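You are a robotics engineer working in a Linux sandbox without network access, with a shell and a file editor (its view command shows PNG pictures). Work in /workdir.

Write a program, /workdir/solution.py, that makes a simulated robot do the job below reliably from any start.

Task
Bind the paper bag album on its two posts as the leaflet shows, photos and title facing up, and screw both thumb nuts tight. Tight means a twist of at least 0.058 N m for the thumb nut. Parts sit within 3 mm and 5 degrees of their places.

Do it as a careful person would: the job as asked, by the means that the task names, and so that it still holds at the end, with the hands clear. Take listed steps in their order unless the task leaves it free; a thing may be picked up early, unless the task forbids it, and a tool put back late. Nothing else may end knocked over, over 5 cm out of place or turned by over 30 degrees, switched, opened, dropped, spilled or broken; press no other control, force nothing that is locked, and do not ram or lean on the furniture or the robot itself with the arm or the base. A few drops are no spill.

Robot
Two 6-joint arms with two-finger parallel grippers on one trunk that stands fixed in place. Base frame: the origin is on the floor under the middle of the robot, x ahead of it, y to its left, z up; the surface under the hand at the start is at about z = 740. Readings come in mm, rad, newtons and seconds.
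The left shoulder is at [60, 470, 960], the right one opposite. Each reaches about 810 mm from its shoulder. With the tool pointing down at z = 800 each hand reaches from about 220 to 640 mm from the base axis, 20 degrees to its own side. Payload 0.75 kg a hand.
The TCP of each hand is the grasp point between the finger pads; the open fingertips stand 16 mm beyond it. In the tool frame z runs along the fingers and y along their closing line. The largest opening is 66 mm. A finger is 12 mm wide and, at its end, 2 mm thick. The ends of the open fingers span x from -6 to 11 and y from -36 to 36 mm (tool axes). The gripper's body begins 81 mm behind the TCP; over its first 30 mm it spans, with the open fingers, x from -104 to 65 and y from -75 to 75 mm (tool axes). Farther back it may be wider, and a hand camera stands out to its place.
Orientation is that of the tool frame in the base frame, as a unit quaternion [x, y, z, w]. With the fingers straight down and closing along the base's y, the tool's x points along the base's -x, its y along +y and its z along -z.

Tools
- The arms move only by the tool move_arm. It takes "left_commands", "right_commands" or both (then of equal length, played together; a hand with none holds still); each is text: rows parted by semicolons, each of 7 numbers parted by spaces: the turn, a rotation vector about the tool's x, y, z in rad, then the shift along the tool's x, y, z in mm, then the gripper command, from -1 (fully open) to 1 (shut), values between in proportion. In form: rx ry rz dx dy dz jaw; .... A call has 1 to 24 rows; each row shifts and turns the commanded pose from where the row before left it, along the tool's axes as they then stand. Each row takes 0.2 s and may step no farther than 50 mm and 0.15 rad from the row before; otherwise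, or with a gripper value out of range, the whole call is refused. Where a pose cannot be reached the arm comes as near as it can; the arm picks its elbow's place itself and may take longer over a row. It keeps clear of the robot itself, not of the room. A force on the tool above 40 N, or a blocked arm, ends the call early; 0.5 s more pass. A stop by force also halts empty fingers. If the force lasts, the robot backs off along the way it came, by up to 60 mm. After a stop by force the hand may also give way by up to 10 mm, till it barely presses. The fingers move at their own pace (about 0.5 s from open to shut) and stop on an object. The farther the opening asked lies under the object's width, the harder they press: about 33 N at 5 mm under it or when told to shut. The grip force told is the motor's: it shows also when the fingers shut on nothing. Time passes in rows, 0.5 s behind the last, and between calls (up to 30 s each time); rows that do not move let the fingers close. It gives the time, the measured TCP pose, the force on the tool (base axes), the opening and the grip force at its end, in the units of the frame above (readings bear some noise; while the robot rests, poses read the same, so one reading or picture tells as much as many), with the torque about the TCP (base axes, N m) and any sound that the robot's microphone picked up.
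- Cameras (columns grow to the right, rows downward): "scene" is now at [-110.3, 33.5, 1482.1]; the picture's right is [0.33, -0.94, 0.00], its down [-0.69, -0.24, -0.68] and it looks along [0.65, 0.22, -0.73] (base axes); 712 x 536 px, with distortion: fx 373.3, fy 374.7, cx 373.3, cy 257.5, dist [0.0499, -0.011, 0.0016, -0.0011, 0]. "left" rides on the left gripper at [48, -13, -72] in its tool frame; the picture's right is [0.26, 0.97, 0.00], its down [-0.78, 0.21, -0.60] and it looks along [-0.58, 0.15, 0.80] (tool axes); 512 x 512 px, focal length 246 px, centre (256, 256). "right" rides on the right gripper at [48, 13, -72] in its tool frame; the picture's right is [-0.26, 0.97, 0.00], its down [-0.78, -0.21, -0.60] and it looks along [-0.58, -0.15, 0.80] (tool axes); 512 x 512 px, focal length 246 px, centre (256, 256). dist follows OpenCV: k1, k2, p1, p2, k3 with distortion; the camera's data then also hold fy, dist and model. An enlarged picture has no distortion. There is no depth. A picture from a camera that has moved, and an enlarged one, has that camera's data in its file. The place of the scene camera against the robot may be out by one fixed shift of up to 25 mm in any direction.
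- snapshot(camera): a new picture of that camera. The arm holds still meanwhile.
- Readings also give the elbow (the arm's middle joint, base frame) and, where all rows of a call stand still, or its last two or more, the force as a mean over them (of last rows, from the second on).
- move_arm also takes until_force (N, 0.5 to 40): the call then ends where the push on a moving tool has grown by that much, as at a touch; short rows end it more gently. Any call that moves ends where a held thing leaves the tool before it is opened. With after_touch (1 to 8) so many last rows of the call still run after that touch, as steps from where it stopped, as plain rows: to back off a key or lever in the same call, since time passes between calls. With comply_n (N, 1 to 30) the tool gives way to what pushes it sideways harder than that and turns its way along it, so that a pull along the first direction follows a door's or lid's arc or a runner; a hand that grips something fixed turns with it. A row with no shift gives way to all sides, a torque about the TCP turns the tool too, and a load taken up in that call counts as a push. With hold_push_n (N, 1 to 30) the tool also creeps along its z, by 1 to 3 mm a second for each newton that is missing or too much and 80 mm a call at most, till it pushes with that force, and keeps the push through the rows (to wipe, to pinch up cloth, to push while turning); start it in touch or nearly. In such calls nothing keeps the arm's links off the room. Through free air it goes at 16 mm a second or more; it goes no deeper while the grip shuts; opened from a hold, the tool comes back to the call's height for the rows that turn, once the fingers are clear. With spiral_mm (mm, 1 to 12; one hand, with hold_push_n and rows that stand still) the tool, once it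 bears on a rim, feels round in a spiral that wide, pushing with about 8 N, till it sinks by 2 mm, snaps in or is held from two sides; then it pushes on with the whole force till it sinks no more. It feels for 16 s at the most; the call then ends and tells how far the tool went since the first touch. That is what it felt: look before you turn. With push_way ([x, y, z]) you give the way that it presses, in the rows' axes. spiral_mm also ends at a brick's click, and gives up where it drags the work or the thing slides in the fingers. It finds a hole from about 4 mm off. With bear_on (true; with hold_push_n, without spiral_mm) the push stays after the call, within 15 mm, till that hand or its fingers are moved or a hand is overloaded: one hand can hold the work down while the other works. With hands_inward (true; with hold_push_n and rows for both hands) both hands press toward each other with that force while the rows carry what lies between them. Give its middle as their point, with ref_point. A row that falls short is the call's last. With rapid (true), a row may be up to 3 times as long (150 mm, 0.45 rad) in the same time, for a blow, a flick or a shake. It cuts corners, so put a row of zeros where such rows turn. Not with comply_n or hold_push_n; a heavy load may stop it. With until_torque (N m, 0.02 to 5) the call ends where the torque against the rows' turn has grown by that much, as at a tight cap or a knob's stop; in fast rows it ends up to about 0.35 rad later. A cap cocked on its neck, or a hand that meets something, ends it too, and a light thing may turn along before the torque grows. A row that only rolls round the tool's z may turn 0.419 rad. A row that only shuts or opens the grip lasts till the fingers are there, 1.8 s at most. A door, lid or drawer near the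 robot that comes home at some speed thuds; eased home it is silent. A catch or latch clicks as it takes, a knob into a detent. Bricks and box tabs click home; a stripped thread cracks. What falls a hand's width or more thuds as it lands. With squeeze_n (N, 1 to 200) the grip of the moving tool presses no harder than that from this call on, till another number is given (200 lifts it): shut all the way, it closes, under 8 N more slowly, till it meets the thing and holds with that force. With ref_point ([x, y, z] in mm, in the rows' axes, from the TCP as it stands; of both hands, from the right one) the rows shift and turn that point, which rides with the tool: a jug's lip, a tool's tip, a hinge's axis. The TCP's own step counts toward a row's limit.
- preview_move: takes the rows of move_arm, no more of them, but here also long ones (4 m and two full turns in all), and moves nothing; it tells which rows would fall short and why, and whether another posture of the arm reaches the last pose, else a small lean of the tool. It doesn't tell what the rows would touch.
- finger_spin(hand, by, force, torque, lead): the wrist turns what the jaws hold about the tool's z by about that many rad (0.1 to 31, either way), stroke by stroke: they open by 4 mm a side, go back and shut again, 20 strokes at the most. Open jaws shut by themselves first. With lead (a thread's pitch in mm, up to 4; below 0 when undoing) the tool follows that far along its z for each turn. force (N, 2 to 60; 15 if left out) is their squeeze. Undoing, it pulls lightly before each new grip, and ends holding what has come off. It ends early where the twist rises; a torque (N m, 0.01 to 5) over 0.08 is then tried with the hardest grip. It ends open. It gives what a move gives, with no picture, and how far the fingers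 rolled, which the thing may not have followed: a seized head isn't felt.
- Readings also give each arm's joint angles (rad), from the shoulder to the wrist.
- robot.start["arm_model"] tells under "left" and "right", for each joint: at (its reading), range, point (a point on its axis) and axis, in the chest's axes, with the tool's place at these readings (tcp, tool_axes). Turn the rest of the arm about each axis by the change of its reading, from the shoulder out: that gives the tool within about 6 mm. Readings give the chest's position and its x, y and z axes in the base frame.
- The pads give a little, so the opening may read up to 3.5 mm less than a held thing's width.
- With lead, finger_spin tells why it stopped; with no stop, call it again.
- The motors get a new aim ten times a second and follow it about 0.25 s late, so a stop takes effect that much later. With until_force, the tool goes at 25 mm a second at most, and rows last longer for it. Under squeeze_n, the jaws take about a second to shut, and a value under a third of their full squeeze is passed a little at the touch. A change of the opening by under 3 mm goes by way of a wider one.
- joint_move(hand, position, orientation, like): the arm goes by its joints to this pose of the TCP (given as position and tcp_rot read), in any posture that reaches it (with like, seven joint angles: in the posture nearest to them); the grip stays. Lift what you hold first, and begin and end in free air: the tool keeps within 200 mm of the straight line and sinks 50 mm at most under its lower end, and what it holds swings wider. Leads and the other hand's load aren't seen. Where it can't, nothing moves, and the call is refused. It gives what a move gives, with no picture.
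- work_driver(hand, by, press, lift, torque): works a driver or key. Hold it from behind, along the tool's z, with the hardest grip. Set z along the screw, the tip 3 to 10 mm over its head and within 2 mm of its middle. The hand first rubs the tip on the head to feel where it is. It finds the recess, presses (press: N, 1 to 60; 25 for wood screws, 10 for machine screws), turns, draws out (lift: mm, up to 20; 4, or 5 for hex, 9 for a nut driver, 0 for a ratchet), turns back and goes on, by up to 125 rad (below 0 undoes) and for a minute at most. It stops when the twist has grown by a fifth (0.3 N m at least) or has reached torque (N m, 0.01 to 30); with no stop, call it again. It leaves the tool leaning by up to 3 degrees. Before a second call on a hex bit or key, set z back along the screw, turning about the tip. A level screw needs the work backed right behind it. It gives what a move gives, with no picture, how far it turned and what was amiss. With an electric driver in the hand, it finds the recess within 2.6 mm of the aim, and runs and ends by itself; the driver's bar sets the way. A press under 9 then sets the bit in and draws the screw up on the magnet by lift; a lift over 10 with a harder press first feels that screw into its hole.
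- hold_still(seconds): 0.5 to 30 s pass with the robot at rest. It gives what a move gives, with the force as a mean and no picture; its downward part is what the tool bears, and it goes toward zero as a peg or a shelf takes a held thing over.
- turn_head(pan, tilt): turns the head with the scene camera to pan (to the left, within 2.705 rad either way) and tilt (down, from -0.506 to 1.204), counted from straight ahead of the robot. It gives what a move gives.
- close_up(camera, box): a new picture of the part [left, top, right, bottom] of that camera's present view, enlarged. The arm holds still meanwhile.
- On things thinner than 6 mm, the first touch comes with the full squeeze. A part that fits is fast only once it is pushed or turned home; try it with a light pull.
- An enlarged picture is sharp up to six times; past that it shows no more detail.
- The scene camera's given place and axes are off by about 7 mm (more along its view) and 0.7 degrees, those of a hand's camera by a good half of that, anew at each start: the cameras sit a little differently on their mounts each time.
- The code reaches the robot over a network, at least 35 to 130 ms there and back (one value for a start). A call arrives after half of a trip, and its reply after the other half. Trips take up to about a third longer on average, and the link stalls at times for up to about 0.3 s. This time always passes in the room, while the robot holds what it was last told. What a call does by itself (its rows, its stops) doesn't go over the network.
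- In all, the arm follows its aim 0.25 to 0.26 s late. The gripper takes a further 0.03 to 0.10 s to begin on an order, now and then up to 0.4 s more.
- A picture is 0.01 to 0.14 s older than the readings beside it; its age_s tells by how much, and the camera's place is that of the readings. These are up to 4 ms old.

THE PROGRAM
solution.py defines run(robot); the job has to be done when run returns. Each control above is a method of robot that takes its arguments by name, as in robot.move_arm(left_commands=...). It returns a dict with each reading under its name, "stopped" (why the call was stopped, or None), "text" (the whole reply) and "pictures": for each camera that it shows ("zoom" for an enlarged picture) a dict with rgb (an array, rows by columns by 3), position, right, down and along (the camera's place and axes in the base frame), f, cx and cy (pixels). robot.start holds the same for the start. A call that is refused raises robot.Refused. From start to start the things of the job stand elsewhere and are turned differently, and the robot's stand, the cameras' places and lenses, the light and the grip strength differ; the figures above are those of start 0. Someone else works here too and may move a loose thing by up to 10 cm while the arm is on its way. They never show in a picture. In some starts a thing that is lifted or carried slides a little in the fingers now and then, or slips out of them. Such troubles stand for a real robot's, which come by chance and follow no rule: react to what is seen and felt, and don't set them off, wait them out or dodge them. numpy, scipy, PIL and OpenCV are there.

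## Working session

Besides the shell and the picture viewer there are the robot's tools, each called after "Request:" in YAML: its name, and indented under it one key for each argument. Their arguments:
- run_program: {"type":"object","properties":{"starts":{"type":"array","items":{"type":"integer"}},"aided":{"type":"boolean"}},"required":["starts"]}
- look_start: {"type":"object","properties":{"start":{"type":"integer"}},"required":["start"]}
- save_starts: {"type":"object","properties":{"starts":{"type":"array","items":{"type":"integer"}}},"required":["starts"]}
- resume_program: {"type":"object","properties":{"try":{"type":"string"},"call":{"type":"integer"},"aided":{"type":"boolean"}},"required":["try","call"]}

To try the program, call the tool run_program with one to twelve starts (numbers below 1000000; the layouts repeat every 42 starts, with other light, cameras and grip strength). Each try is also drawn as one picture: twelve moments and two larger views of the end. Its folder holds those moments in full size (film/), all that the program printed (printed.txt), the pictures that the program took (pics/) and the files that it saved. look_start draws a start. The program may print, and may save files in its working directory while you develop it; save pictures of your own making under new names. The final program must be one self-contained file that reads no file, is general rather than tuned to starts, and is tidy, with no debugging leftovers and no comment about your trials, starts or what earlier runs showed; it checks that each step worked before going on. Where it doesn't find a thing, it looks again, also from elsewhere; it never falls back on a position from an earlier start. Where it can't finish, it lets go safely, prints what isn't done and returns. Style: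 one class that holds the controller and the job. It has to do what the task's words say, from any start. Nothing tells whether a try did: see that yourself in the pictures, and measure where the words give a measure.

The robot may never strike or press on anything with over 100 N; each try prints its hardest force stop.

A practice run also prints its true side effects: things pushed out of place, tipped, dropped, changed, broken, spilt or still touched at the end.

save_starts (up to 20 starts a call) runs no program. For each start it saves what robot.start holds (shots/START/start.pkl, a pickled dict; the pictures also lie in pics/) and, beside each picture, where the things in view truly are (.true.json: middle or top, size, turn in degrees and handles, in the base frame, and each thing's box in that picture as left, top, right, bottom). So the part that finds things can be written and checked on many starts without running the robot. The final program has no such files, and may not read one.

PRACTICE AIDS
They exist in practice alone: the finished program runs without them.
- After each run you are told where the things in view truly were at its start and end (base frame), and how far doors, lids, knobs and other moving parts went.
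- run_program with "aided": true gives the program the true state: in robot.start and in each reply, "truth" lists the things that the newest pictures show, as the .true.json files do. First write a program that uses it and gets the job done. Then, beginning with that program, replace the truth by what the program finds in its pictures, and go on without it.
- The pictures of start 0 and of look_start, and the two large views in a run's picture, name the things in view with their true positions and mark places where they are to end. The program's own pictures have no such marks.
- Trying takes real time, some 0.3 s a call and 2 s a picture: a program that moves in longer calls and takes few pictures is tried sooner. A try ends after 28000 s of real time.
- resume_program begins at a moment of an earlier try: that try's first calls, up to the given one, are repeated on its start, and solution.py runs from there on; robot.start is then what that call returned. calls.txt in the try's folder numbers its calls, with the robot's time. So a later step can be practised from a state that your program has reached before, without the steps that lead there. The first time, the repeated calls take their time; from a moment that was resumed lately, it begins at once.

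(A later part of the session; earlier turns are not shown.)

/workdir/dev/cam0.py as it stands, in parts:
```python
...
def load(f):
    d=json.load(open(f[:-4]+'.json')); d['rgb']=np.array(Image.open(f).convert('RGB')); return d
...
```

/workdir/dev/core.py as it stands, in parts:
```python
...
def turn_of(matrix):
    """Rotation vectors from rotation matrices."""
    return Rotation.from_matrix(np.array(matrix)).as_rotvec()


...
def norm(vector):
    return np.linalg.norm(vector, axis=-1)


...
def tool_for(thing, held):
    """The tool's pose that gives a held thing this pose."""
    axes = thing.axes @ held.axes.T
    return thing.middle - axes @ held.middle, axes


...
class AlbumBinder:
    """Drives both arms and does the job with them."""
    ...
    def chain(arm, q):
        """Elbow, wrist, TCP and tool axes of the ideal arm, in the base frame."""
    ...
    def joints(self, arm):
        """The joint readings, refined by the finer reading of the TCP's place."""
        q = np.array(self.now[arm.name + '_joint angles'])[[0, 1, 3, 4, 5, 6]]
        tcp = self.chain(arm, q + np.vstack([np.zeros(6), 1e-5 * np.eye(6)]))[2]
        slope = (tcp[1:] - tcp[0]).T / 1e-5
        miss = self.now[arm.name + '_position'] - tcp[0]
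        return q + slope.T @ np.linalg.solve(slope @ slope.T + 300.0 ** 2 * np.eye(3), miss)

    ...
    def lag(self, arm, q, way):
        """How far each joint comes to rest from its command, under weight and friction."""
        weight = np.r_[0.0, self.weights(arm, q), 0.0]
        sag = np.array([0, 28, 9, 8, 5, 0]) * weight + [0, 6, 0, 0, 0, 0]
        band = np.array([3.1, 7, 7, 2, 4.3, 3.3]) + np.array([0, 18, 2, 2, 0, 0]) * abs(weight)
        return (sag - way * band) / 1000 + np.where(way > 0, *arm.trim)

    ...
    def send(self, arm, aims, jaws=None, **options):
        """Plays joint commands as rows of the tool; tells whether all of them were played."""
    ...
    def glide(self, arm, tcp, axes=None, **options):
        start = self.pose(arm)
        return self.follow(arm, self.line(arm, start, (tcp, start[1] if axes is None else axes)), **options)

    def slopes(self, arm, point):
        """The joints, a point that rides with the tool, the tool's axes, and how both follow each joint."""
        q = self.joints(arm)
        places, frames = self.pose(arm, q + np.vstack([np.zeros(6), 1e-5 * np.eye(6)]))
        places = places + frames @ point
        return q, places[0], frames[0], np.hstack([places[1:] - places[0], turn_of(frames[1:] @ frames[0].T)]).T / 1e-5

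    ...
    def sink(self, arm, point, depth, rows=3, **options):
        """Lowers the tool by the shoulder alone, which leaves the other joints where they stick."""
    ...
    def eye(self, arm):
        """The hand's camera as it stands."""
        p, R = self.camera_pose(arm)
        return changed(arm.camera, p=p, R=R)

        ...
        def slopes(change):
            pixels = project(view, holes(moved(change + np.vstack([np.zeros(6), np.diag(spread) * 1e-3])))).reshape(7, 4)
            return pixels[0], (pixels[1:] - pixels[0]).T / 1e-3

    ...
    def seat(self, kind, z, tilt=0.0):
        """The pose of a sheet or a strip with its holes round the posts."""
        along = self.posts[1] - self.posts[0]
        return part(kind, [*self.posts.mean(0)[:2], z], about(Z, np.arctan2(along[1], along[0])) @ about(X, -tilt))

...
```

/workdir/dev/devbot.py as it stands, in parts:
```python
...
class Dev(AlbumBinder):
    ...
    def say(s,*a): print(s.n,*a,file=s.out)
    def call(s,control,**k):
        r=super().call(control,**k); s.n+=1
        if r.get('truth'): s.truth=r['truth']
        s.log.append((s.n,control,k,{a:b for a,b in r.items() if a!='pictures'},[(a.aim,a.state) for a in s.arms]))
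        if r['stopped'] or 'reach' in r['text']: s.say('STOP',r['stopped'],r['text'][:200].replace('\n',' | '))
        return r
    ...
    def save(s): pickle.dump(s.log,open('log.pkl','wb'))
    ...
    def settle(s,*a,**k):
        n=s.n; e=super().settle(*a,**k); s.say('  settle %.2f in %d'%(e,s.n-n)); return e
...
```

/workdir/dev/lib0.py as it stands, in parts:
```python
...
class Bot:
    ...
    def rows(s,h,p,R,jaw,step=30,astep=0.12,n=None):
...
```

View /tmp/m.png

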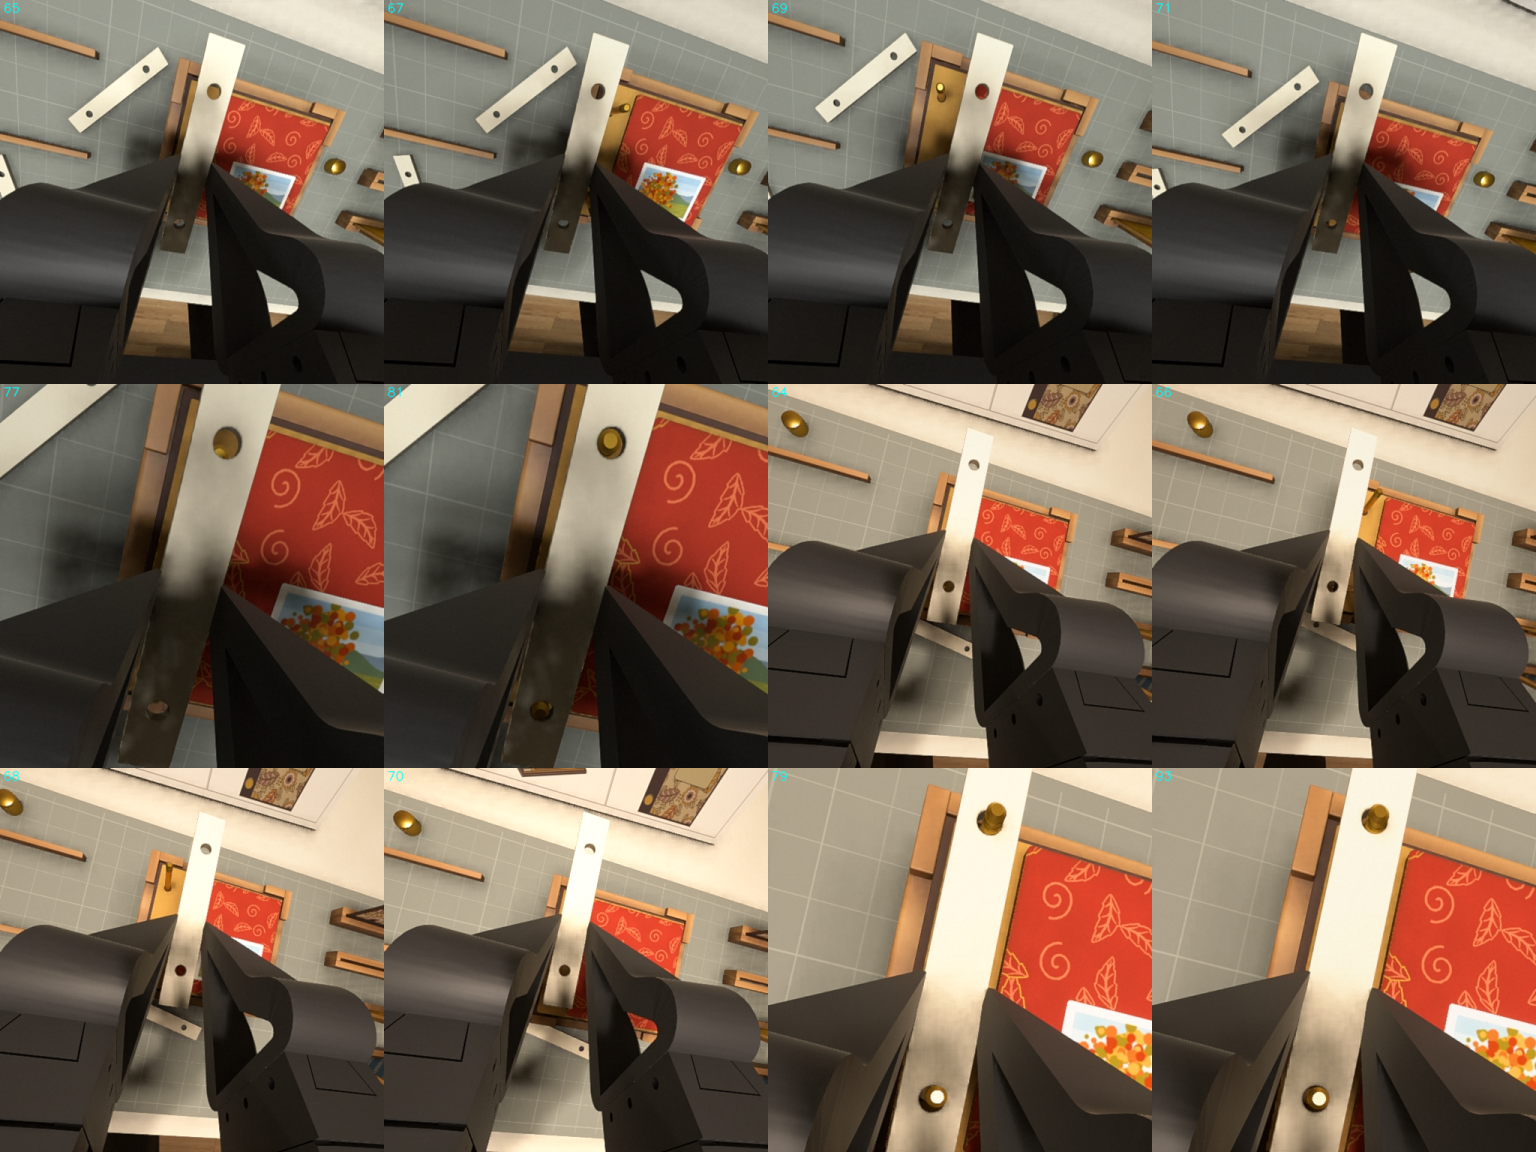

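```bash
cd /workdir; cat > dev/jl.py <<'EOF'
import sys,pickle,glob; sys.path.insert(0,'/workdir/dev')
from core import *
np.set_printoptions(precision=1,suppress=True,linewidth=200)
L=pickle.load(open(glob.glob('/workdir/runs/%s*/log.pkl'%sys.argv[1])[0],'rb')); side=int(sys.argv[2]); name=['left','right'][side]
a,b=int(sys.argv[3]),int(sys.argv[4]); last=None
for i,(n,c,k,r,st) in enumerate(L[:-1]):
    if not a<=n<=b or name+'_position' not in r or c!='move_arm': continue
    q=np.array(r[name+'_joint angles'])[[0,1,3,4,5,6]]; aim=L[i+1][4][side][0]
    if last is not None: print(n,'rows',k.get(name+'_commands','').count(';')+1,'dcmd',(aim-last[1])*1000,'dq',(q-last[0])*1000,'q-cmd',(q-aim)*1000,r[name+'_position'])
    last=q,aim
print(np.round(q*100))
EOF
python3 dev/jl.py 020_start5 0 71 94
```

```text
73 rows 3 dcmd [-68.   61.3 -39.8  29.9 -31.  -78.2] dq [-63.   7. -11.  21. -41. -65.] q-cmd [ 4.3  6.7 10.3 -2.7  4.9  6.9] [534.7, 37.2, 881.8]
74 rows 1 dcmd [ 0.  25.7 -6.8  0.   0.   0. ] dq [-2. 27. -7.  3. -3. -6.] q-cmd [ 2.3  8.1 10.2  0.3  1.9  0.9] [534.4, 36.8, 867.0]
76 rows 1 dcmd [-1.3  2.7  0.   0.   0.   0. ] dq [0. 1. 0. 0. 0. 0.] q-cmd [ 3.6  6.3 10.2  0.3  1.9  0.9] [534.4, 37.1, 866.0]
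77 rows 3 dcmd [ 0.  12.4  0.   0.   0.   0. ] dq [-1. 16. -5.  4.  0. -4.] q-cmd [ 2.6  9.9  5.2  4.3  1.9 -3.1] [534.8, 38.2, 857.7]
78 rows 5 dcmd [  5.8 -62.8  62.  -37.6 -47.6  57. ] dq [  3. -19.  58. -40. -44.  56.] q-cmd [-0.2 53.7  1.2  2.   5.5 -4.1] [532.7, 39.9, 854.5]
80 rows 3 dcmd [ -4.4 -16.9 -38.5  22.   34.8 -36.1] dq [  2. -21. -18.  14.  25. -23.] q-cmd [ 6.2 49.6 21.7 -6.1 -4.3  9. ] [533.4, 38.6, 871.7]
81 rows 1 dcmd [ 0.  57.  -0.6  0.   0.   0. ] dq [-2.  0.  0.  0. -2.  0.] q-cmd [ 4.2 -7.4 22.3 -6.1 -6.3  9. ] [533.7, 38.7, 871.7]
82 rows 1 dcmd [ 0.   7.9 -4.8  0.   0.   0. ] dq [ 0. 16. -3.  5.  2. -7.] q-cmd [ 4.2  0.7 24.1 -1.1 -4.3  2. ] [533.2, 39.4, 863.1]
83 rows 1 dcmd [ 0.   0.  -6.7  0.   0.   0. ] dq [-3.  1. -6.  5.  1. -2.] q-cmd [ 1.2  1.7 24.8  3.9 -3.3 -0. ] [534.1, 39.6, 863.2]
85 rows 1 dcmd [ 3.   0.  -4.7  0.   0.   0. ] dq [  0.   6. -22.   5.   6.  -8.] q-cmd [-1.8  7.7  7.4  8.9  2.7 -8. ] [536.1, 36.9, 866.9]
86 rows 1 dcmd [ 0.2  0.  32.8  0.   0.   0. ] dq [  1.   0.  24. -10.  -7.  10.] q-cmd [-1.   7.7 -1.4 -1.1 -4.3  2. ] [533.5, 39.6, 859.0]
87 rows 2 dcmd [  0.  -59.7 -23.3   0.    0.    0. ] dq [  0. -11. -16.   5.   8.  -3.] q-cmd [-1.  56.4  5.9  3.9  3.7 -1. ] [535.0, 37.4, 870.8]
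88 rows 1 dcmd [ 0.  66.7  0.   0.   0.   0. ] dq [ 2. 18. -1. -3.  2.  7.] q-cmd [1.  7.7 4.9 0.9 5.7 6. ] [534.3, 38.3, 860.4]
89 rows 1 dcmd [  0.  -58.4   0.    0.    0.    0. ] dq [  0. -13.   7.   1.  -7.  -6.] q-cmd [ 1.  53.1 11.9  1.9 -1.3 -0. ] [534.0, 37.2, 866.1]
90 rows 1 dcmd [-3.9 51.3  0.   0.   0.   0. ] dq [-3.  2.  0. -1.  0.  4.] q-cmd [ 1.8  3.8 11.9  0.9 -1.3  4. ] [536.0, 39.1, 865.5]
91 rows 3 dcmd [ 0.  12.1  0.   0.   0.   0. ] dq [ 1. 16. -7.  0.  4.  0.] q-cmd [2.8 7.7 4.9 0.9 2.7 4. ] [535.4, 39.3, 857.7]
92 rows 4 dcmd [  6.3 -53.1  40.5 -28.6 -35.8  41.1] dq [  2.  -2.  22. -20. -25.  28.] q-cmd [ -1.5  58.8 -13.6   9.6  13.5  -9.2] [534.4, 39.2, 853.0]
94 rows 5 dcmd [ -7.8  97.8  -1.1  11.4 -31.5  15.2] dq [ -3.  45.   9.  -1. -38.  24.] q-cmd [ 3.3  5.9 -3.4 -2.8  7.  -0.4] [533.9, 39.9, 822.7]
[  89.   95.   97.  -65.   91. -189.]
```

```bash
cd /workdir; cat > solution.py <<'EOF'
import sys; sys.path.insert(0,'/workdir/dev')
from devbot import *
def run(robot):
    b=Dev(robot,'/workdir/runs/020_start5/ck_strip.pkl'); A=b.left; o=A.held.middle
    goal=b.seat('strip',865); tcp,T=tool_for(goal,A.held)
    def relax(keep_shoulder=True):
        q=b.joints(A); mid=(b.lag(A,q,np.ones(6))+b.lag(A,q,-np.ones(6)))/2
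        aim=q-mid; aim[1]=A.aim[1]; b.send(A,[aim])
    for mode in ('plain','slow','relax','plain','slow','relax'):
        for i in range(4):
            b.glide(A,tcp+[5*np.cos(i*2),5*np.sin(i*2),25],T); b.glide(A,tcp+8*Z,T,pace=.3)
            n=b.n; e=AlbumBinder.settle(b,A,goal.middle,T,o,.6,(3,10),tries=5); n=b.n-n; q0=b.joints(A); h=b.slopes(A,o)[1][2]-865
            if mode=='relax': relax()
            q1=b.joints(A)
            b.sink(A,o,b.slopes(A,o)[1][2]-865,rows=10 if mode=='slow' else 3)
            d=b.slopes(A,o)[1]-goal.middle
            b.say(mode,n,'%.2f'%e,'h %.1f'%h,'end %.2f'%norm(d[:2]),d,np.round((q1-q0)*1000),np.round((b.joints(A)-q1)*1000),np.round((b.joints(A)-A.aim)*1000))
    b.save()
EOF
```

```text
(no output)
```

Request:
resume_program:
  try: "020_start5"
  call: 64
  aided: true

```text
start 5: the program ran to its end; ended at 251 s after 155 calls; force stops 0; side effects: bind spacer3 is still touched; picture: runs/021_start5/film.png
truly, at the start (base frame, mm): paper bag page middle [571.0, -255.0, 819.0], turned -180.0 degrees; spacer strip middle [426.0, 288.0, 760.0], turned 76.0 degrees; paper bag page middle [397.0, -255.0, 819.0], turned -180.0 degrees; spacer strip middle [463.0, 15.0, 760.0], turned -15.0 degrees; paper bag page middle [513.0, -255.0, 819.0], turned -180.0 degrees; spacer strip middle [421.0, 106.0, 760.0], turned -95.0 degrees; paper bag page middle [455.0, -255.0, 819.0], turned -180.0 degrees; spacer strip middle [570.0, 286.0, 770.0], turned -90.0 degrees; floral front cover middle [632.0, -255.0, 822.0], turned -17.0 degrees; thumb nut middle [636.0, 336.0, 750.0], turned 10.0 degrees; thumb nut middle [649.0, 205.0, 765.0], turned 120.0 degrees; post-bound back cover middle [555.0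, -20.0, 826.0], turned -90.0 degrees; binding project board middle [515.0, -20.0, 774.0], turned -90.0 degrees
truly, at the end (base frame, mm): paper bag page middle [554.0, -20.0, 810.0], turned -90.0 degrees; spacer strip middle [426.0, 288.0, 760.0], turned 76.0 degrees; paper bag page middle [396.0, -255.0, 819.0], turned -180.0 degrees; spacer strip middle [463.0, 15.0, 760.0], turned -15.0 degrees; paper bag page middle [512.0, -255.0, 819.0], turned -180.0 degrees; spacer strip middle [554.0, 33.0, 861.0], turned -89.0 degrees; paper bag page middle [454.0, -255.0, 819.0], turned -180.0 degrees; spacer strip middle [570.0, 286.0, 770.0], turned -90.0 degrees; floral front cover middle [632.0, -255.0, 822.0], turned -19.0 degrees; thumb nut middle [649.0, 205.0, 765.0], turned 120.0 degrees; post-bound back cover middle [555.0, -20.0, 826.0], turned -90.0 degrees; binding project board middle [515.0, -20.0, 774.0], turned -90.0 degrees; album binding leaflet middle [839.0, 60.0, 873.0], turned -86.0 degrees
```

```bash
cd /workdir; cat $(ls -d runs/* | tail -1)/out.txt
```

```text
72 plain 5 1.08 h 2.0 end 1.52 [ 0.01  1.52 -2.04] [0. 0. 0. 0. 0. 0.] [-0.  4.  4.  0. -2.  0.] [ 2. 14. -8.  6.  6. -5.]
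80 plain 5 0.89 h 1.0 end 2.00 [-1.49  1.34 -5.05] [0. 0. 0. 0. 0. 0.] [-0.  9. -0.  2.  2. -5.] [ 1. 10. -4.  6.  6. -3.]
88 plain 5 0.26 h 8.3 end 2.12 [-2.12  0.01 -2.07] [0. 0. 0. 0. 0. 0.] [ 3. 13.  7. -5. -0.  7.] [ 1.  2.  5. -2.  2.  3.]
96 plain 5 0.66 h 5.0 end 0.82 [ 0.77 -0.27 -3.24] [0. 0. 0. 0. 0. 0.] [-1. 15. -4. -2. -1.  1.] [ 3.  8.  9.  1. -0.  1.]
104 slow 5 0.42 h 8.4 end 1.26 [-1.25  0.17 -4.  ] [0. 0. 0. 0. 0. 0.] [ 0. 19. -0.  2. -0. -7.] [-1. 11. -5.  5.  5. -5.]
112 slow 5 0.51 h 9.4 end 1.43 [ 0.25 -1.41  1.36] [0. 0. 0. 0. 0. 0.] [ 3. 15. -2. -6. -2. 10.] [ 1.  9.  5. -1.  4.  3.]
119 slow 4 0.44 h 5.4 end 0.84 [ 0.06  0.83 -1.25] [0. 0. 0. 0. 0. 0.] [-1.  7.  7. -3. -3.  3.] [ 0.  6.  5.  3. -1. -2.]
123 slow 1 0.51 h 6.1 end 1.90 [1.89 0.14 0.75] [0. 0. 0. 0. 0. 0.] [ -2.  16. -14.  -0.   5.  -7.] [ 0.  9.  7.  4.  1. -7.]
127 relax 0 0.48 h 7.7 end 0.16 [ 0.12 -0.11 -0.32] [ 1.  0.  0. -5.  1.  5.] [  1.  19. -12.   1.   7.  -2.] [-0. 13.  2.  0.  6.  2.]
132 relax 1 0.54 h 6.0 end 0.76 [0.73 0.22 0.83] [-0.  1.  3. -0. -2. -2.] [-0.  5. -0.  0. -1.  3.] [-2.  5. 12.  4. -3. -2.]
137 relax 1 0.41 h 7.6 end 0.60 [ 0.5   0.34 -3.76] [-0.  1. -0. -2. -2.  2.] [ 0. 18. -1. -2.  2.  2.] [-0.  8. 10. -1. -1.  4.]
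142 relax 1 0.30 h 9.5 end 0.63 [ 0.16  0.61 -3.75] [ -0.  -0. -12.   2.  12.  -1.] [-0. 25.  3. -2. -7. -2.] [-1.  7. -1.  3.  6. -4.]
148 plain 3 0.49 h 3.3 end 2.34 [ 0.16 -2.33 -0.38] [0. 0. 0. 0. 0. 0.] [ 1.  8. -3.  4. -7. -3.] [-2.  4.  7.  5. -1. -4.]
153 plain 2 0.57 h 6.8 end 1.36 [-1.08  0.81  2.12] [0. 0. 0. 0. 0. 0.] [ 1. -1. 16. -4. -9.  0.] [-3. -1. 16.  2. -5. -1.]
156 plain 0 0.49 h 10.0 end 1.00 [ 0.36  0.94 -1.88] [0. 0. 0. 0. 0. 0.] [-1. 15.  8. -4. -8.  5.] [ 1. 11. -4.  2.  5. -1.]
164 plain 5 0.81 h 2.9 end 1.13 [-1.12 -0.17 -0.36] [0. 0. 0. 0. 0. 0.] [ 1.  5. -0. -0.  0. -6.] [-3.  7.  6.  4.  1. -8.]
172 slow 5 0.42 h 4.6 end 1.58 [1.44 0.64 4.52] [0. 0. 0. 0. 0. 0.] [-2.  0.  0. -0. -2. -2.] [ 0.  0. 15.  1. -1.  2.]
178 slow 3 0.51 h 6.9 end 1.26 [-0.98 -0.79 -2.58] [0. 0. 0. 0. 0. 0.] [  2.   7.  18.  -7. -16.   9.] [-0. -2. 21. -5. -6.  7.]
186 slow 5 0.62 h 4.8 end 0.79 [ 0.35 -0.71  3.17] [0. 0. 0. 0. 0. 0.] [ 0.  1.  5. -5. -5.  7.] [-3. -3. 18. -1. -3.  3.]
189 slow 0 0.57 h 8.5 end 3.43 [-2.86  1.91 -3.82] [0. 0. 0. 0. 0. 0.] [  2.   7.  24.  -9. -11.  15.] [-2. -1. 22.  2.  2.  5.]
195 relax 2 0.59 h 7.4 end 0.45 [-0.25 -0.38  2.07] [0. 0. 0. 0. 2. 1.] [-0.  8. -0. -0. -0.  0.] [-2. -2. 17.  1.  0.  1.]
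201 relax 2 0.39 h 3.6 end 0.16 [-0.14  0.07  0.79] [0. 0. 0. 1. 1. 0.] [ 0.  3.  1. -0. -2.  0.] [-2. -3. 16.  3. -1. -3.]
210 relax 5 1.49 h 10.3 end 1.04 [ 0.24 -1.01  1.72] [ 0. -1.  3.  0. -0.  5.] [-2. 11.  2.  4. -4. -5.] [-4. -3. 16.  7. -2. -4.]
219 relax 5 2.02 h -0.7 end 0.91 [-0.49  0.77 -4.85] [  0.   4. -12.   0.   6.  -2.] [-0. 11. -2. -0. -2.  4.] [-0.  4. 11.  2.  5. -1.]
```

```bash
cd /workdir; cat > /tmp/t5.py <<'EOF'
import sys,pickle,glob; sys.path.insert(0,'/workdir/dev')
from core import *
np.set_printoptions(precision=1,suppress=True,linewidth=200)
L=pickle.load(open('/workdir/runs/021_start5/log.pkl','rb')); name='left'; side=0
arm=pickle.load(open('/workdir/runs/020_start5/ck_strip.pkl','rb'))['left']
last=None
for i,(n,c,k,r,st) in enumerate(L[:-1]):
    q=np.array(r[name+'_joint angles'])[[0,1,3,4,5,6]]; aim=L[i+1][4][side][0]
    a=AlbumBinder.chain(arm,aim); m=AlbumBinder.chain(arm,q)
    if last is not None and 160<=n<=203: print(n,'rows',k.get(name+'_commands','').count(';')+1,'dcmd',np.round((aim-last[1])*1000),'q-cmd',np.round((q-aim)*1000),'task',np.array(r['left_position'])-a[2],np.round(turn_of(m[3]@a[3].T)*1000),r['left_ft_force'])
    last=q,aim
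print(L[120][3]['text'])
EOF
python3 /tmp/t5.py
```

```text
160 rows 1 dcmd [ 7.  0. 20.  0.  0.  0.] q-cmd [-4.  8.  4.  1.  1. -2.] task [ 0.6  3.1 -6.7] [12.  9.  3.] [-5.4, 7.7, 0.3]
161 rows 1 dcmd [  0.   0. -12.   0.   0.   0.] q-cmd [-4. 10.  1.  6.  6. -6.] task [-0.2  3.3 -7.2] [13. 14.  4.] [-6.8, 10.7, -0.4]
162 rows 1 dcmd [0. 0. 5. 0. 0. 0.] q-cmd [-4. 10. -5.  6.  6. -6.] task [ 0.6  2.3 -5.8] [ 9. 10.  4.] [1.5, -2.2, 2.9]
163 rows 1 dcmd [0. 0. 2. 0. 0. 0.] q-cmd [-4. 10.  6.  4.  1. -2.] task [-0.6  3.2 -9.6] [12. 14.  4.] [3.0, -3.6, 1.7]
164 rows 3 dcmd [0. 8. 0. 0. 0. 0.] q-cmd [-2.  7.  6.  4.  1. -8.] task [-0.6  2.8 -7.4] [13. 11. -3.] [-5.3, 7.1, 0.7]
165 rows 2 dcmd [-12. -58. -61.  30.  53. -53.] q-cmd [ 3. 39. 38. -9. -9. 14.] task [ -5.4   4.4 -37.6] [49. 38.  1.] [0.9, -0.9, -4.7]
166 rows 3 dcmd [ 13.  48.  58. -31. -53.  52.] q-cmd [ -2.   7.  -9.   8.  18. -12.] task [-0.4  2.3 -3.4] [14. 13.  5.] [0.3, -1.3, 2.3]
167 rows 1 dcmd [ -6.   9. -25.   0.   0.   0.] q-cmd [ 1.  8.  9.  6.  9. -8.] task [-3.5  2.1 -8.4] [20. 19. -2.] [-8.2, 8.4, -0.1]
168 rows 1 dcmd [ 0.  0. 25.  0.  0.  0.] q-cmd [ 1.  8.  1.  2.  4. -7.] task [-1.6  0.9 -5.7] [13.  9. -5.] [1.1, -1.8, 1.5]
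169 rows 1 dcmd [  5. -43.   0.   0.   0.   0.] q-cmd [ 0. 51.  4.  1.  4.  2.] task [ -2.9   4.5 -34.2] [44. 37.  4.] [7.5, -9.1, -2.0]
170 rows 1 dcmd [-5. -3. -9.  0.  0.  0.] q-cmd [ 3. 49. 16.  1.  1.  4.] task [ -5.8   3.6 -37.4] [48. 42.  1.] [4.7, -6.7, -3.0]
171 rows 1 dcmd [-1.  0.  1.  0.  0.  0.] q-cmd [ 2. 49. 15.  1.  1.  4.] task [ -5.    3.7 -36.6] [47. 42.  2.] [5.0, -6.8, -2.5]
172 rows 10 dcmd [ 0. 49.  0.  0.  0.  0.] q-cmd [ 1.  1. 15.  1. -1.  2.] task [-2.2  2.4 -5.6] [10. 10.  0.] [-1.7, 1.6, 1.8]
173 rows 1 dcmd [  0. -93.  30.  19.  30. -28.] q-cmd [ 1. 47. -3.  1.  4. -0.] task [ -1.3   1.4 -29.3] [37. 31.  1.] [8.0, -10.0, -1.1]
174 rows 3 dcmd [  4.  82. -34. -20. -32.  30.] q-cmd [-3.  3. 15.  3.  4. -2.] task [-1.5  5.3 -8. ] [17. 15.  5.] [-6.9, 9.3, 1.5]
175 rows 1 dcmd [1. 5. 0. 0. 0. 0.] q-cmd [-3. -0. 14.  3.  3. -2.] task [-1.4  4.1 -5.5] [13. 12.  4.] [-1.0, 1.7, 1.7]
176 rows 1 dcmd [ 0.  0. 20.  0.  0.  0.] q-cmd [-3.  1.  7.  2.  1. -0.] task [-0.3  2.4 -3.7] [6. 7. 4.] [1.0, -1.8, 2.4]
177 rows 1 dcmd [  0.   0. -15.   0.   0.   0.] q-cmd [-3.  8.  3.  2. 10. -2.] task [-1.   4.  -7.4] [16. 13.  8.] [-6.7, 9.5, 0.0]
178 rows 10 dcmd [ 0. 17.  0.  0.  0.  0.] q-cmd [ 1. -2. 21. -5. -6.  7.] task [-1.8  3.1 -5.8] [10.  6.  0.] [-0.8, -0.6, 2.1]
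179 rows 2 dcmd [  9. -76. -34.  24.  56. -35.] q-cmd [-1. 50. 20. -7. -3. 10.] task [ -2.9   5.6 -38.7] [50. 37.  6.] [0.5, 0.2, -3.2]
180 rows 3 dcmd [-14.  59.  41. -22. -54.  33.] q-cmd [ -1.   4.   1.   8.   9. -11.] task [-1.1  1.7 -4. ] [12. 13. -1.] [0.5, -0.6, 2.6]
181 rows 1 dcmd [  4.   0. -17.   0.   0.   0.] q-cmd [-5.  7. 11.  4.  6. -4.] task [ -1.1   5.3 -10.2] [19. 17.  6.] [-7.0, 8.7, 0.9]
182 rows 1 dcmd [ 2.  0. 17.  0.  0.  0.] q-cmd [-4.  7.  1.  4.  2. -1.] task [ 0.5  2.6 -6.4] [6. 9. 5.] [1.1, -0.5, 1.8]
183 rows 1 dcmd [0. 0. 4. 0. 0. 0.] q-cmd [-4.  9.  8.  1.  1. -1.] task [-0.4  3.8 -8.5] [14. 12.  4.] [2.5, -3.3, 1.4]
184 rows 1 dcmd [  1.   0. -11.   0.   0.   0.] q-cmd [-4.  9. 16.  2.  1. -1.] task [ -1.8   5.4 -12.3] [20. 18.  5.] [-5.3, 7.0, 0.0]
185 rows 1 dcmd [  0. -46.  -2.   0.   0.   0.] q-cmd [-4. 53. 13.  4.  2. -4.] task [ -3.    6.1 -39. ] [53. 45.  3.] [1.6, -2.5, -3.3]
186 rows 10 dcmd [ 0. 57.  0.  0.  0.  0.] q-cmd [-4. -4. 17. -1. -3.  3.] task [-0.9  4.  -4.4] [7. 6. 5.] [0.4, -1.2, 3.0]
187 rows 2 dcmd [ -9. -58. -66.  33.  59. -58.] q-cmd [ 0. 44. 30.  0. -8.  3.] task [ -4.4   4.7 -38.8] [49. 43. -2.] [-0.5, -0.4, -3.3]
188 rows 3 dcmd [  9.  45.  74. -34. -58.  59.] q-cmd [ -4.   6.  -2.  11.  13. -10.] task [-0.6  3.3 -4.2] [11. 16.  6.] [1.8, -1.3, 2.5]
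189 rows 10 dcmd [ 0. 14.  0.  0.  0.  0.] q-cmd [-2. -1. 22.  2.  2.  5.] task [-2.8  4.9 -7.5] [13. 15.  7.] [-6.1, 8.9, 1.1]
190 rows 2 dcmd [-11. -59. -72.  32.  55. -58.] q-cmd [ -0.  35.  50.  -7. -22.   9.] task [ -5.    5.9 -40.1] [49. 39. -6.] [0.9, 0.0, -3.5]
191 rows 3 dcmd [ 11.  44.  75. -33. -56.  58.] q-cmd [-5. -2. 19.  4. -5. -3.] task [-0.2  4.7 -5.9] [ 9. 11.  1.] [0.7, -0.9, 2.8]
192 rows 1 dcmd [  0.   0. -18.   0.   0.   0.] q-cmd [-4.  2. 22.  4. -4. -1.] task [ -1.9   5.1 -10.4] [14. 16.  2.] [-7.3, 8.7, -0.1]
193 rows 1 dcmd [ 0.  0. 19.  0.  0.  0.] q-cmd [-4.  3.  8.  4. -4.  1.] task [-0.1  2.3 -4.7] [3. 8. 4.] [-1.6, 1.1, 1.3]
194 rows 1 dcmd [-1.  0. -9.  2. -3.  1.] q-cmd [-3.  3. 17.  1.  1.  1.] task [-2.1  4.2 -8.3] [15. 14.  4.] [-2.0, 1.7, 1.3]
195 rows 3 dcmd [ 0. 13.  0.  0.  0.  0.] q-cmd [-3. -3. 17.  1.  1.  1.] task [-1.6  3.8 -5.1] [11. 10.  4.] [-3.4, 4.1, 1.6]
196 rows 1 dcmd [ -4. -88.  19.  18.  38. -33.] q-cmd [ 1. 53.  2. -1. -2. -0.] task [ -1.7   2.5 -34.1] [42. 33. -2.] [7.0, -8.4, -2.1]
197 rows 3 dcmd [  7.  79. -36. -19. -30.  30.] q-cmd [ -6.  -1.  19.  11.   7. -15.] task [-1.6  6.6 -8. ] [22. 23.  0.] [-6.6, 9.0, 1.0]
198 rows 1 dcmd [-0.  7.  0.  0.  0.  0.] q-cmd [-5. -1. 17.  6. -2. -4.] task [-0.7  5.  -6.1] [10. 14.  2.] [-3.2, 3.9, 1.2]
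199 rows 1 dcmd [ 0.  0. 22.  0.  0.  0.] q-cmd [-5. -0.  7.  1. -3.  3.] task [ 0.7  3.1 -3.1] [1. 4. 6.] [0.5, -0.3, 2.5]
200 rows 1 dcmd [-2.  0. -7. -1. -3.  5.] q-cmd [-3. -0. 14.  3.  1. -3.] task [-1.7  3.7 -6.3] [11. 12.  2.] [-5.0, 5.3, 1.0]
201 rows 3 dcmd [0. 6. 0. 0. 0. 0.] q-cmd [-3. -3. 16.  3. -0. -3.] task [-1.3  3.2 -4.5] [10. 11.  2.] [-0.6, -0.4, 2.3]
202 rows 2 dcmd [ 12. -73. -46.  25.  58. -40.] q-cmd [-6. 47. 18. -1. -1. -2.] task [ -0.9   6.7 -36.5] [52. 39.  4.] [0.4, 0.7, -5.1]
203 rows 3 dcmd [-14.  62.  50. -25. -55.  37.] q-cmd [ -1.  -0.   3.  10.  11. -14.] task [-2.4  1.6 -3.2] [13. 14. -2.] [1.2, -1.6, 2.7]
t: 216.3
left_position: [534.6, 37.1, 879.4]
left_tcp_rot: [0.947, 0.018, 0.321, 0.0]
left_ft_force: [1.6, -2.5, -3.3]
left_ft_torque: [0.01, -0.08, -0.01]
left_grip_width: 15.1
left_gripper_force: 13.4
left_joint angles: [0.888, 0.874, 0.0, 0.93, -0.611, 0.991, -1.965]
left_elbow: [228.9, 262.0, 1107.0]
right_position: [406.9, -486.9, 1114.0]
right_tcp_rot: [0.026, 0.994, -0.002, 0.107]
right_ft_force: [0.4, 0.4, 0.0]
right_ft_torque: [-0.01, -0.03, -0.04]
right_grip_width: 13.7
right_gripper_force: 0.1
right_joint angles: [-0.049, -0.171, 0.0, 1.595, 0.0, 1.503, 0.003]
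right_elbow: [68.0, -470.2, 1266.1]
left joints allow a turn about the tool's z of: [1.047, -4.887]
chest position: [0.1, -0.0, 959.9]
chest axes: [[1.0, 0.0, 0.0], [0.0, 1.0, 0.0], [0.0, 0.0, 1.0]]
head pan, tilt: [-0.166, 0.888]
```

```bash
cd /workdir; cat > /tmp/t6.py <<'EOF'
import sys,pickle,glob; sys.path.insert(0,'/workdir/dev')
from core import *
import matplotlib; matplotlib.use('Agg'); import matplotlib.pyplot as plt
np.set_printoptions(precision=1,suppress=True,linewidth=200)
L=pickle.load(open('/workdir/runs/021_start5/log.pkl','rb')); name='left'; side=0
arm=pickle.load(open('/workdir/runs/020_start5/ck_strip.pkl','rb'))['left']
E=[];Tq=[];rows=[]
for i,(n,c,k,r,st) in enumerate(L[:-1]):
    q=np.array(r[name+'_joint angles'])[[0,1,3,4,5,6]]; aim=L[i+1][4][side][0]
    _,_,p,R=AlbumBinder.chain(arm,q+np.vstack([np.zeros(6),1e-5*np.eye(6)]))
    J=np.hstack([(p[1:]-p[0])/1000,turn_of(R[1:]@R[0].T)])/1e-5
    Tq.append(J@np.r_[r['left_ft_force'],r['left_ft_torque']]); E.append((q-aim)*1000); rows.append(k.get(name+'_commands','').count(';')+1)
E=np.array(E);Tq=np.array(Tq)
f,ax=plt.subplots(2,6,figsize=(16,6))
for j in range(6):
    ax[0,j].scatter(E[:,j],Tq[:,j],c=np.arange(len(E)),s=8); ax[1,j].plot(E[:,j])
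plt.tight_layout(); plt.savefig('/tmp/m.png',dpi=95)
np.savez('/tmp/e.npz',E=E,T=Tq,rows=rows)
EOF
python3 /tmp/t6.py
```

```text
Traceback (most recent call last):
  File "/tmp/t6.py", line 3, in <module>
    import matplotlib; matplotlib.use('Agg'); import matplotlib.pyplot as plt
    ^^^^^^^^^^^^^^^^^
ModuleNotFoundError: No module named 'matplotlib'
```

View /tmp/m.png

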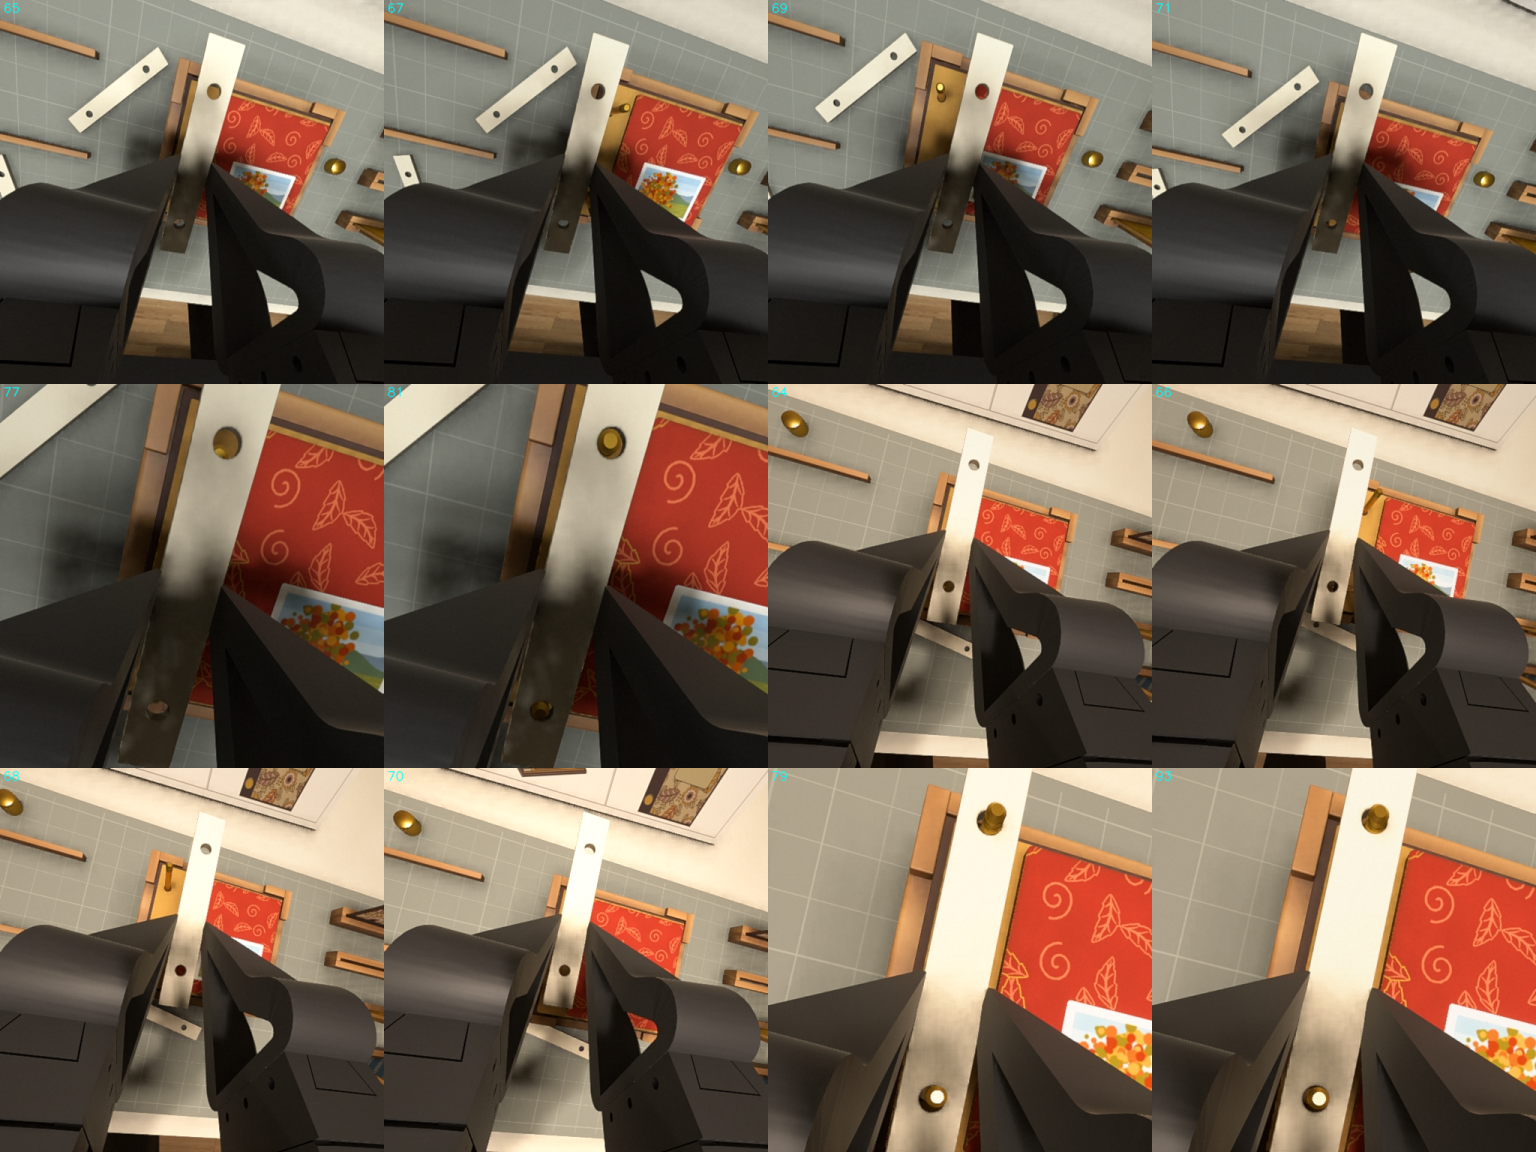

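```bash
cd /workdir; sed -i '/matplotlib/d; /plt\./d; /ax\[/d; /^for j in range(6):/d' /tmp/t6.py; cat >> /tmp/t6.py <<'EOF'
np.set_printoptions(precision=2)
for j in range(6):
    k=np.polyfit(E[:,j],Tq[:,j],1); print(j,'K',k[0]*1000,'corr',np.corrcoef(E[:,j],Tq[:,j])[0,1],'tq range',np.percentile(Tq[:,j],[2,50,98]))
for i in range(95,135): print(i+65,rows[i],np.round(E[i]),Tq[i])
EOF
python3 /tmp/t6.py
```

```text
0 K 56.31282022490392 corr 0.18625427660720006 tq range [-1.55 -0.1   1.54]
1 K 31.89246831331112 corr 0.5855516900271127 tq range [-1.92  0.19  2.72]
2 K 53.73345103309279 corr 0.39040284643285045 tq range [-2.7   0.48  2.84]
3 K -13.245869034354277 corr -0.22536664099137454 tq range [-0.31  0.06  0.42]
4 K -2.2812810222479736 corr -0.00980596841346596 tq range [-2.53 -0.04  2.24]
5 K -0.2162256682413686 corr -0.039893484669732464 tq range [-0.05  0.01  0.06]
160 1 [-4.  8.  4.  1.  1. -2.] [-1.28  0.48  1.94  0.09  1.64  0.01]
161 1 [-4. 10.  1.  6.  6. -6.] [-2.    1.1   2.84  0.06  2.23 -0.05]
162 1 [-4. 10. -5.  6.  6. -6.] [ 0.34 -1.89 -1.5  -0.26 -0.48 -0.02]
163 1 [-4. 10.  6.  4.  1. -2.] [ 0.28 -1.24 -1.47 -0.19 -0.69  0.02]
164 3 [-2.  7.  6.  4.  1. -8.] [-0.99  0.19  1.67  0.05  1.48 -0.01]
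165 2 [ 3. 39. 38. -9. -9. 14.] [ 0.15  2.75  1.32  0.42 -0.17 -0.  ]
166 3 [ -2.   7.  -9.   8.  18. -12.] [ 0.32 -1.35 -0.91 -0.13 -0.11  0.04]
167 1 [ 1.  8.  9.  6.  9. -8.] [-0.55  1.08  2.76  0.48  2.22  0.05]
168 1 [ 1.  8.  1.  2.  4. -7.] [ 0.29 -0.94 -0.84 -0.2  -0.26 -0.05]
169 1 [ 0. 51.  4.  1.  4.  2.] [ 0.95  0.41 -1.84 -0.07 -1.89  0.03]
170 1 [ 3. 49. 16.  1.  1.  4.] [ 1.06  1.33 -0.67  0.18 -1.27  0.01]
171 1 [ 2. 49. 15.  1.  1.  4.] [ 0.96  1.03 -0.88  0.16 -1.29  0.04]
172 10 [ 1.  1. 15.  1. -1.  2.] [-0.12 -0.78  0.04 -0.05  0.51 -0.01]
173 1 [ 1. 47. -3.  1.  4. -0.] [ 1.37 -0.27 -2.6  -0.14 -2.51  0.04]
174 3 [-3.  3. 15.  3.  4. -2.] [-1.56  0.06  2.19  0.09  2.25  0.02]
175 1 [-3. -0. 14.  3.  3. -2.] [-0.53 -0.77 -0.03 -0.07  0.5   0.06]
176 1 [-3.  1.  7.  2.  1. -0.] [ 0.35 -1.52 -1.18 -0.28 -0.32 -0.05]
177 1 [-3.  8.  3.  2. 10. -2.] [-1.51  0.71  2.42  0.08  1.95 -0.01]
178 10 [ 1. -2. 21. -5. -6.  7.] [ 0.62 -1.27 -0.7  -0.17 -0.08 -0.06]
179 2 [-1. 50. 20. -7. -3. 10.] [-0.2   1.85  0.98  0.21 -0.04 -0.01]
180 3 [ -1.   4.   1.   8.   9. -11.] [-0.07 -1.51 -0.93 -0.24 -0.03  0.01]
181 1 [-5.  7. 11.  4.  6. -4.] [-1.21  0.43  2.31  0.23  2.15  0.02]
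182 1 [-4.  7.  1.  4.  2. -1.] [-0.23 -1.24 -0.92 -0.19 -0.28  0.03]
183 1 [-4.  9.  8.  1.  1. -1.] [ 0.35 -1.03 -1.26 -0.12 -0.59  0.03]
184 1 [-4.  9. 16.  2.  1. -1.] [-0.93  0.62  1.9   0.1   1.48 -0.04]
185 1 [-4. 53. 13.  4.  2. -4.] [ 0.51  1.81  0.5   0.22 -0.43 -0.01]
186 10 [-4. -4. 17. -1. -3.  3.] [ 0.34 -1.86 -1.22 -0.27 -0.23 -0.04]
187 2 [ 0. 44. 30.  0. -8.  3.] [ 0.53  1.95  1.07  0.35 -0.05 -0.03]
188 3 [ -4.   6.  -2.  11.  13. -10.] [-0.29 -1.54 -1.18 -0.29 -0.24  0.02]
189 10 [-2. -1. 22.  2.  2.  5.] [-1.53  0.18  2.05  0.07  1.88  0.01]
190 2 [ -0.  35.  50.  -7. -22.   9.] [-0.27  2.01  1.    0.14 -0.09 -0.03]
191 3 [-5. -2. 19.  4. -5. -3.] [ 0.02 -1.68 -1.1  -0.27 -0.13 -0.01]
192 1 [-4.  2. 22.  4. -4. -1.] [-0.93  0.87  2.53  0.34  1.98  0.02]
193 1 [-4.  3.  8.  4. -4.  1.] [ 0.26 -0.86 -0.24 -0.03  0.04  0.02]
194 1 [-3.  3. 17.  1.  1.  1.] [-0.07 -0.47  0.26  0.1   0.56  0.06]
195 3 [-3. -3. 17.  1.  1.  1.] [-0.53 -0.47  0.75 -0.02  1.01 -0.02]
196 1 [ 1. 53.  2. -1. -2. -0.] [ 1.05  0.43 -1.83 -0.08 -2.08  0.  ]
197 3 [ -6.  -1.  19.  11.   7. -15.] [-1.52  0.38  2.31  0.12  2.23 -0.  ]
198 1 [-5. -1. 17.  6. -2. -4.] [-0.46 -0.37  0.7   0.04  0.86  0.  ]
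199 1 [-5. -0.  7.  1. -3.  3.] [-0.   -1.74 -1.15 -0.24 -0.34  0.01]
```

```bash
cd /workdir; cat > solution.py <<'EOF'
import sys; sys.path.insert(0,'/workdir/dev')
from devbot import *
def run(robot):
    b=Dev(robot,'/workdir/runs/020_start5/ck_strip.pkl'); A=b.left; o=A.held.middle
    q=b.joints(A); mid=(b.lag(A,q,np.ones(6))+b.lag(A,q,-np.ones(6)))/2
    b.send(A,[q-mid]); q0=b.joints(A)
    def go(tag,rows):
        r=b.call('move_arm',left_commands=';'.join('0 0 0 %f %f %f 1'%tuple(d) for d in rows))
        b.say(tag,np.round((b.joints(A)-q0)*1000),r['left_ft_force'],r['left_position'],r['t'])
    for i in range(4): go('zero',[[0,0,0]])
    for i in range(8): go('tiny',[[0.01*(-1)**i,0,0]])
    for i in range(4): go('zero5',[[0,0,0]]*5)
    for i in range(6): go('tiny5',[[0.01*(-1)**i,0,0]]*5)
    for i in range(8): go('.3',[[0.3*(-1)**i,0,0]])
    for i in range(8): go('1y',[[0,1*(-1)**i,0]])
    for i in range(8): go('5y',[[0,5*(-1)**i,0]])
    for i in range(8): go('5y0',[[0,5*(-1)**i,0],[0,0,0],[0,0,0]])
    b.save()
EOF
```

```text
(no output)
```

Request:
resume_program:
  try: "020_start5"
  call: 64
  aided: true

```text
start 5: the program ran to its end; ended at 149 s after 55 calls; force stops 0; side effects: bind spacer3 is still touched; picture: runs/022_start5/film.png
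truly, at the start (base frame, mm): paper bag page middle [571.0, -255.0, 819.0], turned -180.0 degrees; spacer strip middle [426.0, 288.0, 760.0], turned 76.0 degrees; paper bag page middle [397.0, -255.0, 819.0], turned -180.0 degrees; spacer strip middle [463.0, 15.0, 760.0], turned -15.0 degrees; paper bag page middle [513.0, -255.0, 819.0], turned -180.0 degrees; spacer strip middle [421.0, 106.0, 760.0], turned -95.0 degrees; paper bag page middle [455.0, -255.0, 819.0], turned -180.0 degrees; spacer strip middle [570.0, 286.0, 770.0], turned -90.0 degrees; floral front cover middle [632.0, -255.0, 822.0], turned -17.0 degrees; thumb nut middle [636.0, 336.0, 750.0], turned 10.0 degrees; thumb nut middle [649.0, 205.0, 765.0], turned 120.0 degrees; post-bound back cover middle [555.0, -20.0, 826.0], turned -90.0 degrees; binding project board middle [515.0, -20.0, 774.0], turned -90.0 degrees
truly, at the end (base frame, mm): paper bag page middle [554.0, -20.0, 810.0], turned -90.0 degrees; spacer strip middle [426.0, 288.0, 760.0], turned 76.0 degrees; paper bag page middle [396.0, -255.0, 819.0], turned -180.0 degrees; spacer strip middle [463.0, 15.0, 760.0], turned -15.0 degrees; paper bag page middle [512.0, -255.0, 819.0], turned -180.0 degrees; spacer strip middle [558.0, 30.0, 874.0], turned -90.0 degrees; paper bag page middle [454.0, -255.0, 819.0], turned -180.0 degrees; spacer strip middle [570.0, 286.0, 770.0], turned -90.0 degrees; floral front cover middle [632.0, -255.0, 822.0], turned -19.0 degrees; thumb nut middle [649.0, 205.0, 765.0], turned 120.0 degrees; post-bound back cover middle [555.0, -20.0, 826.0], turned -90.0 degrees; binding project board middle [515.0, -20.0, 774.0], turned -90.0 degrees; album binding leaflet middle [839.0, 60.0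, 873.0], turned -86.0 degrees
```

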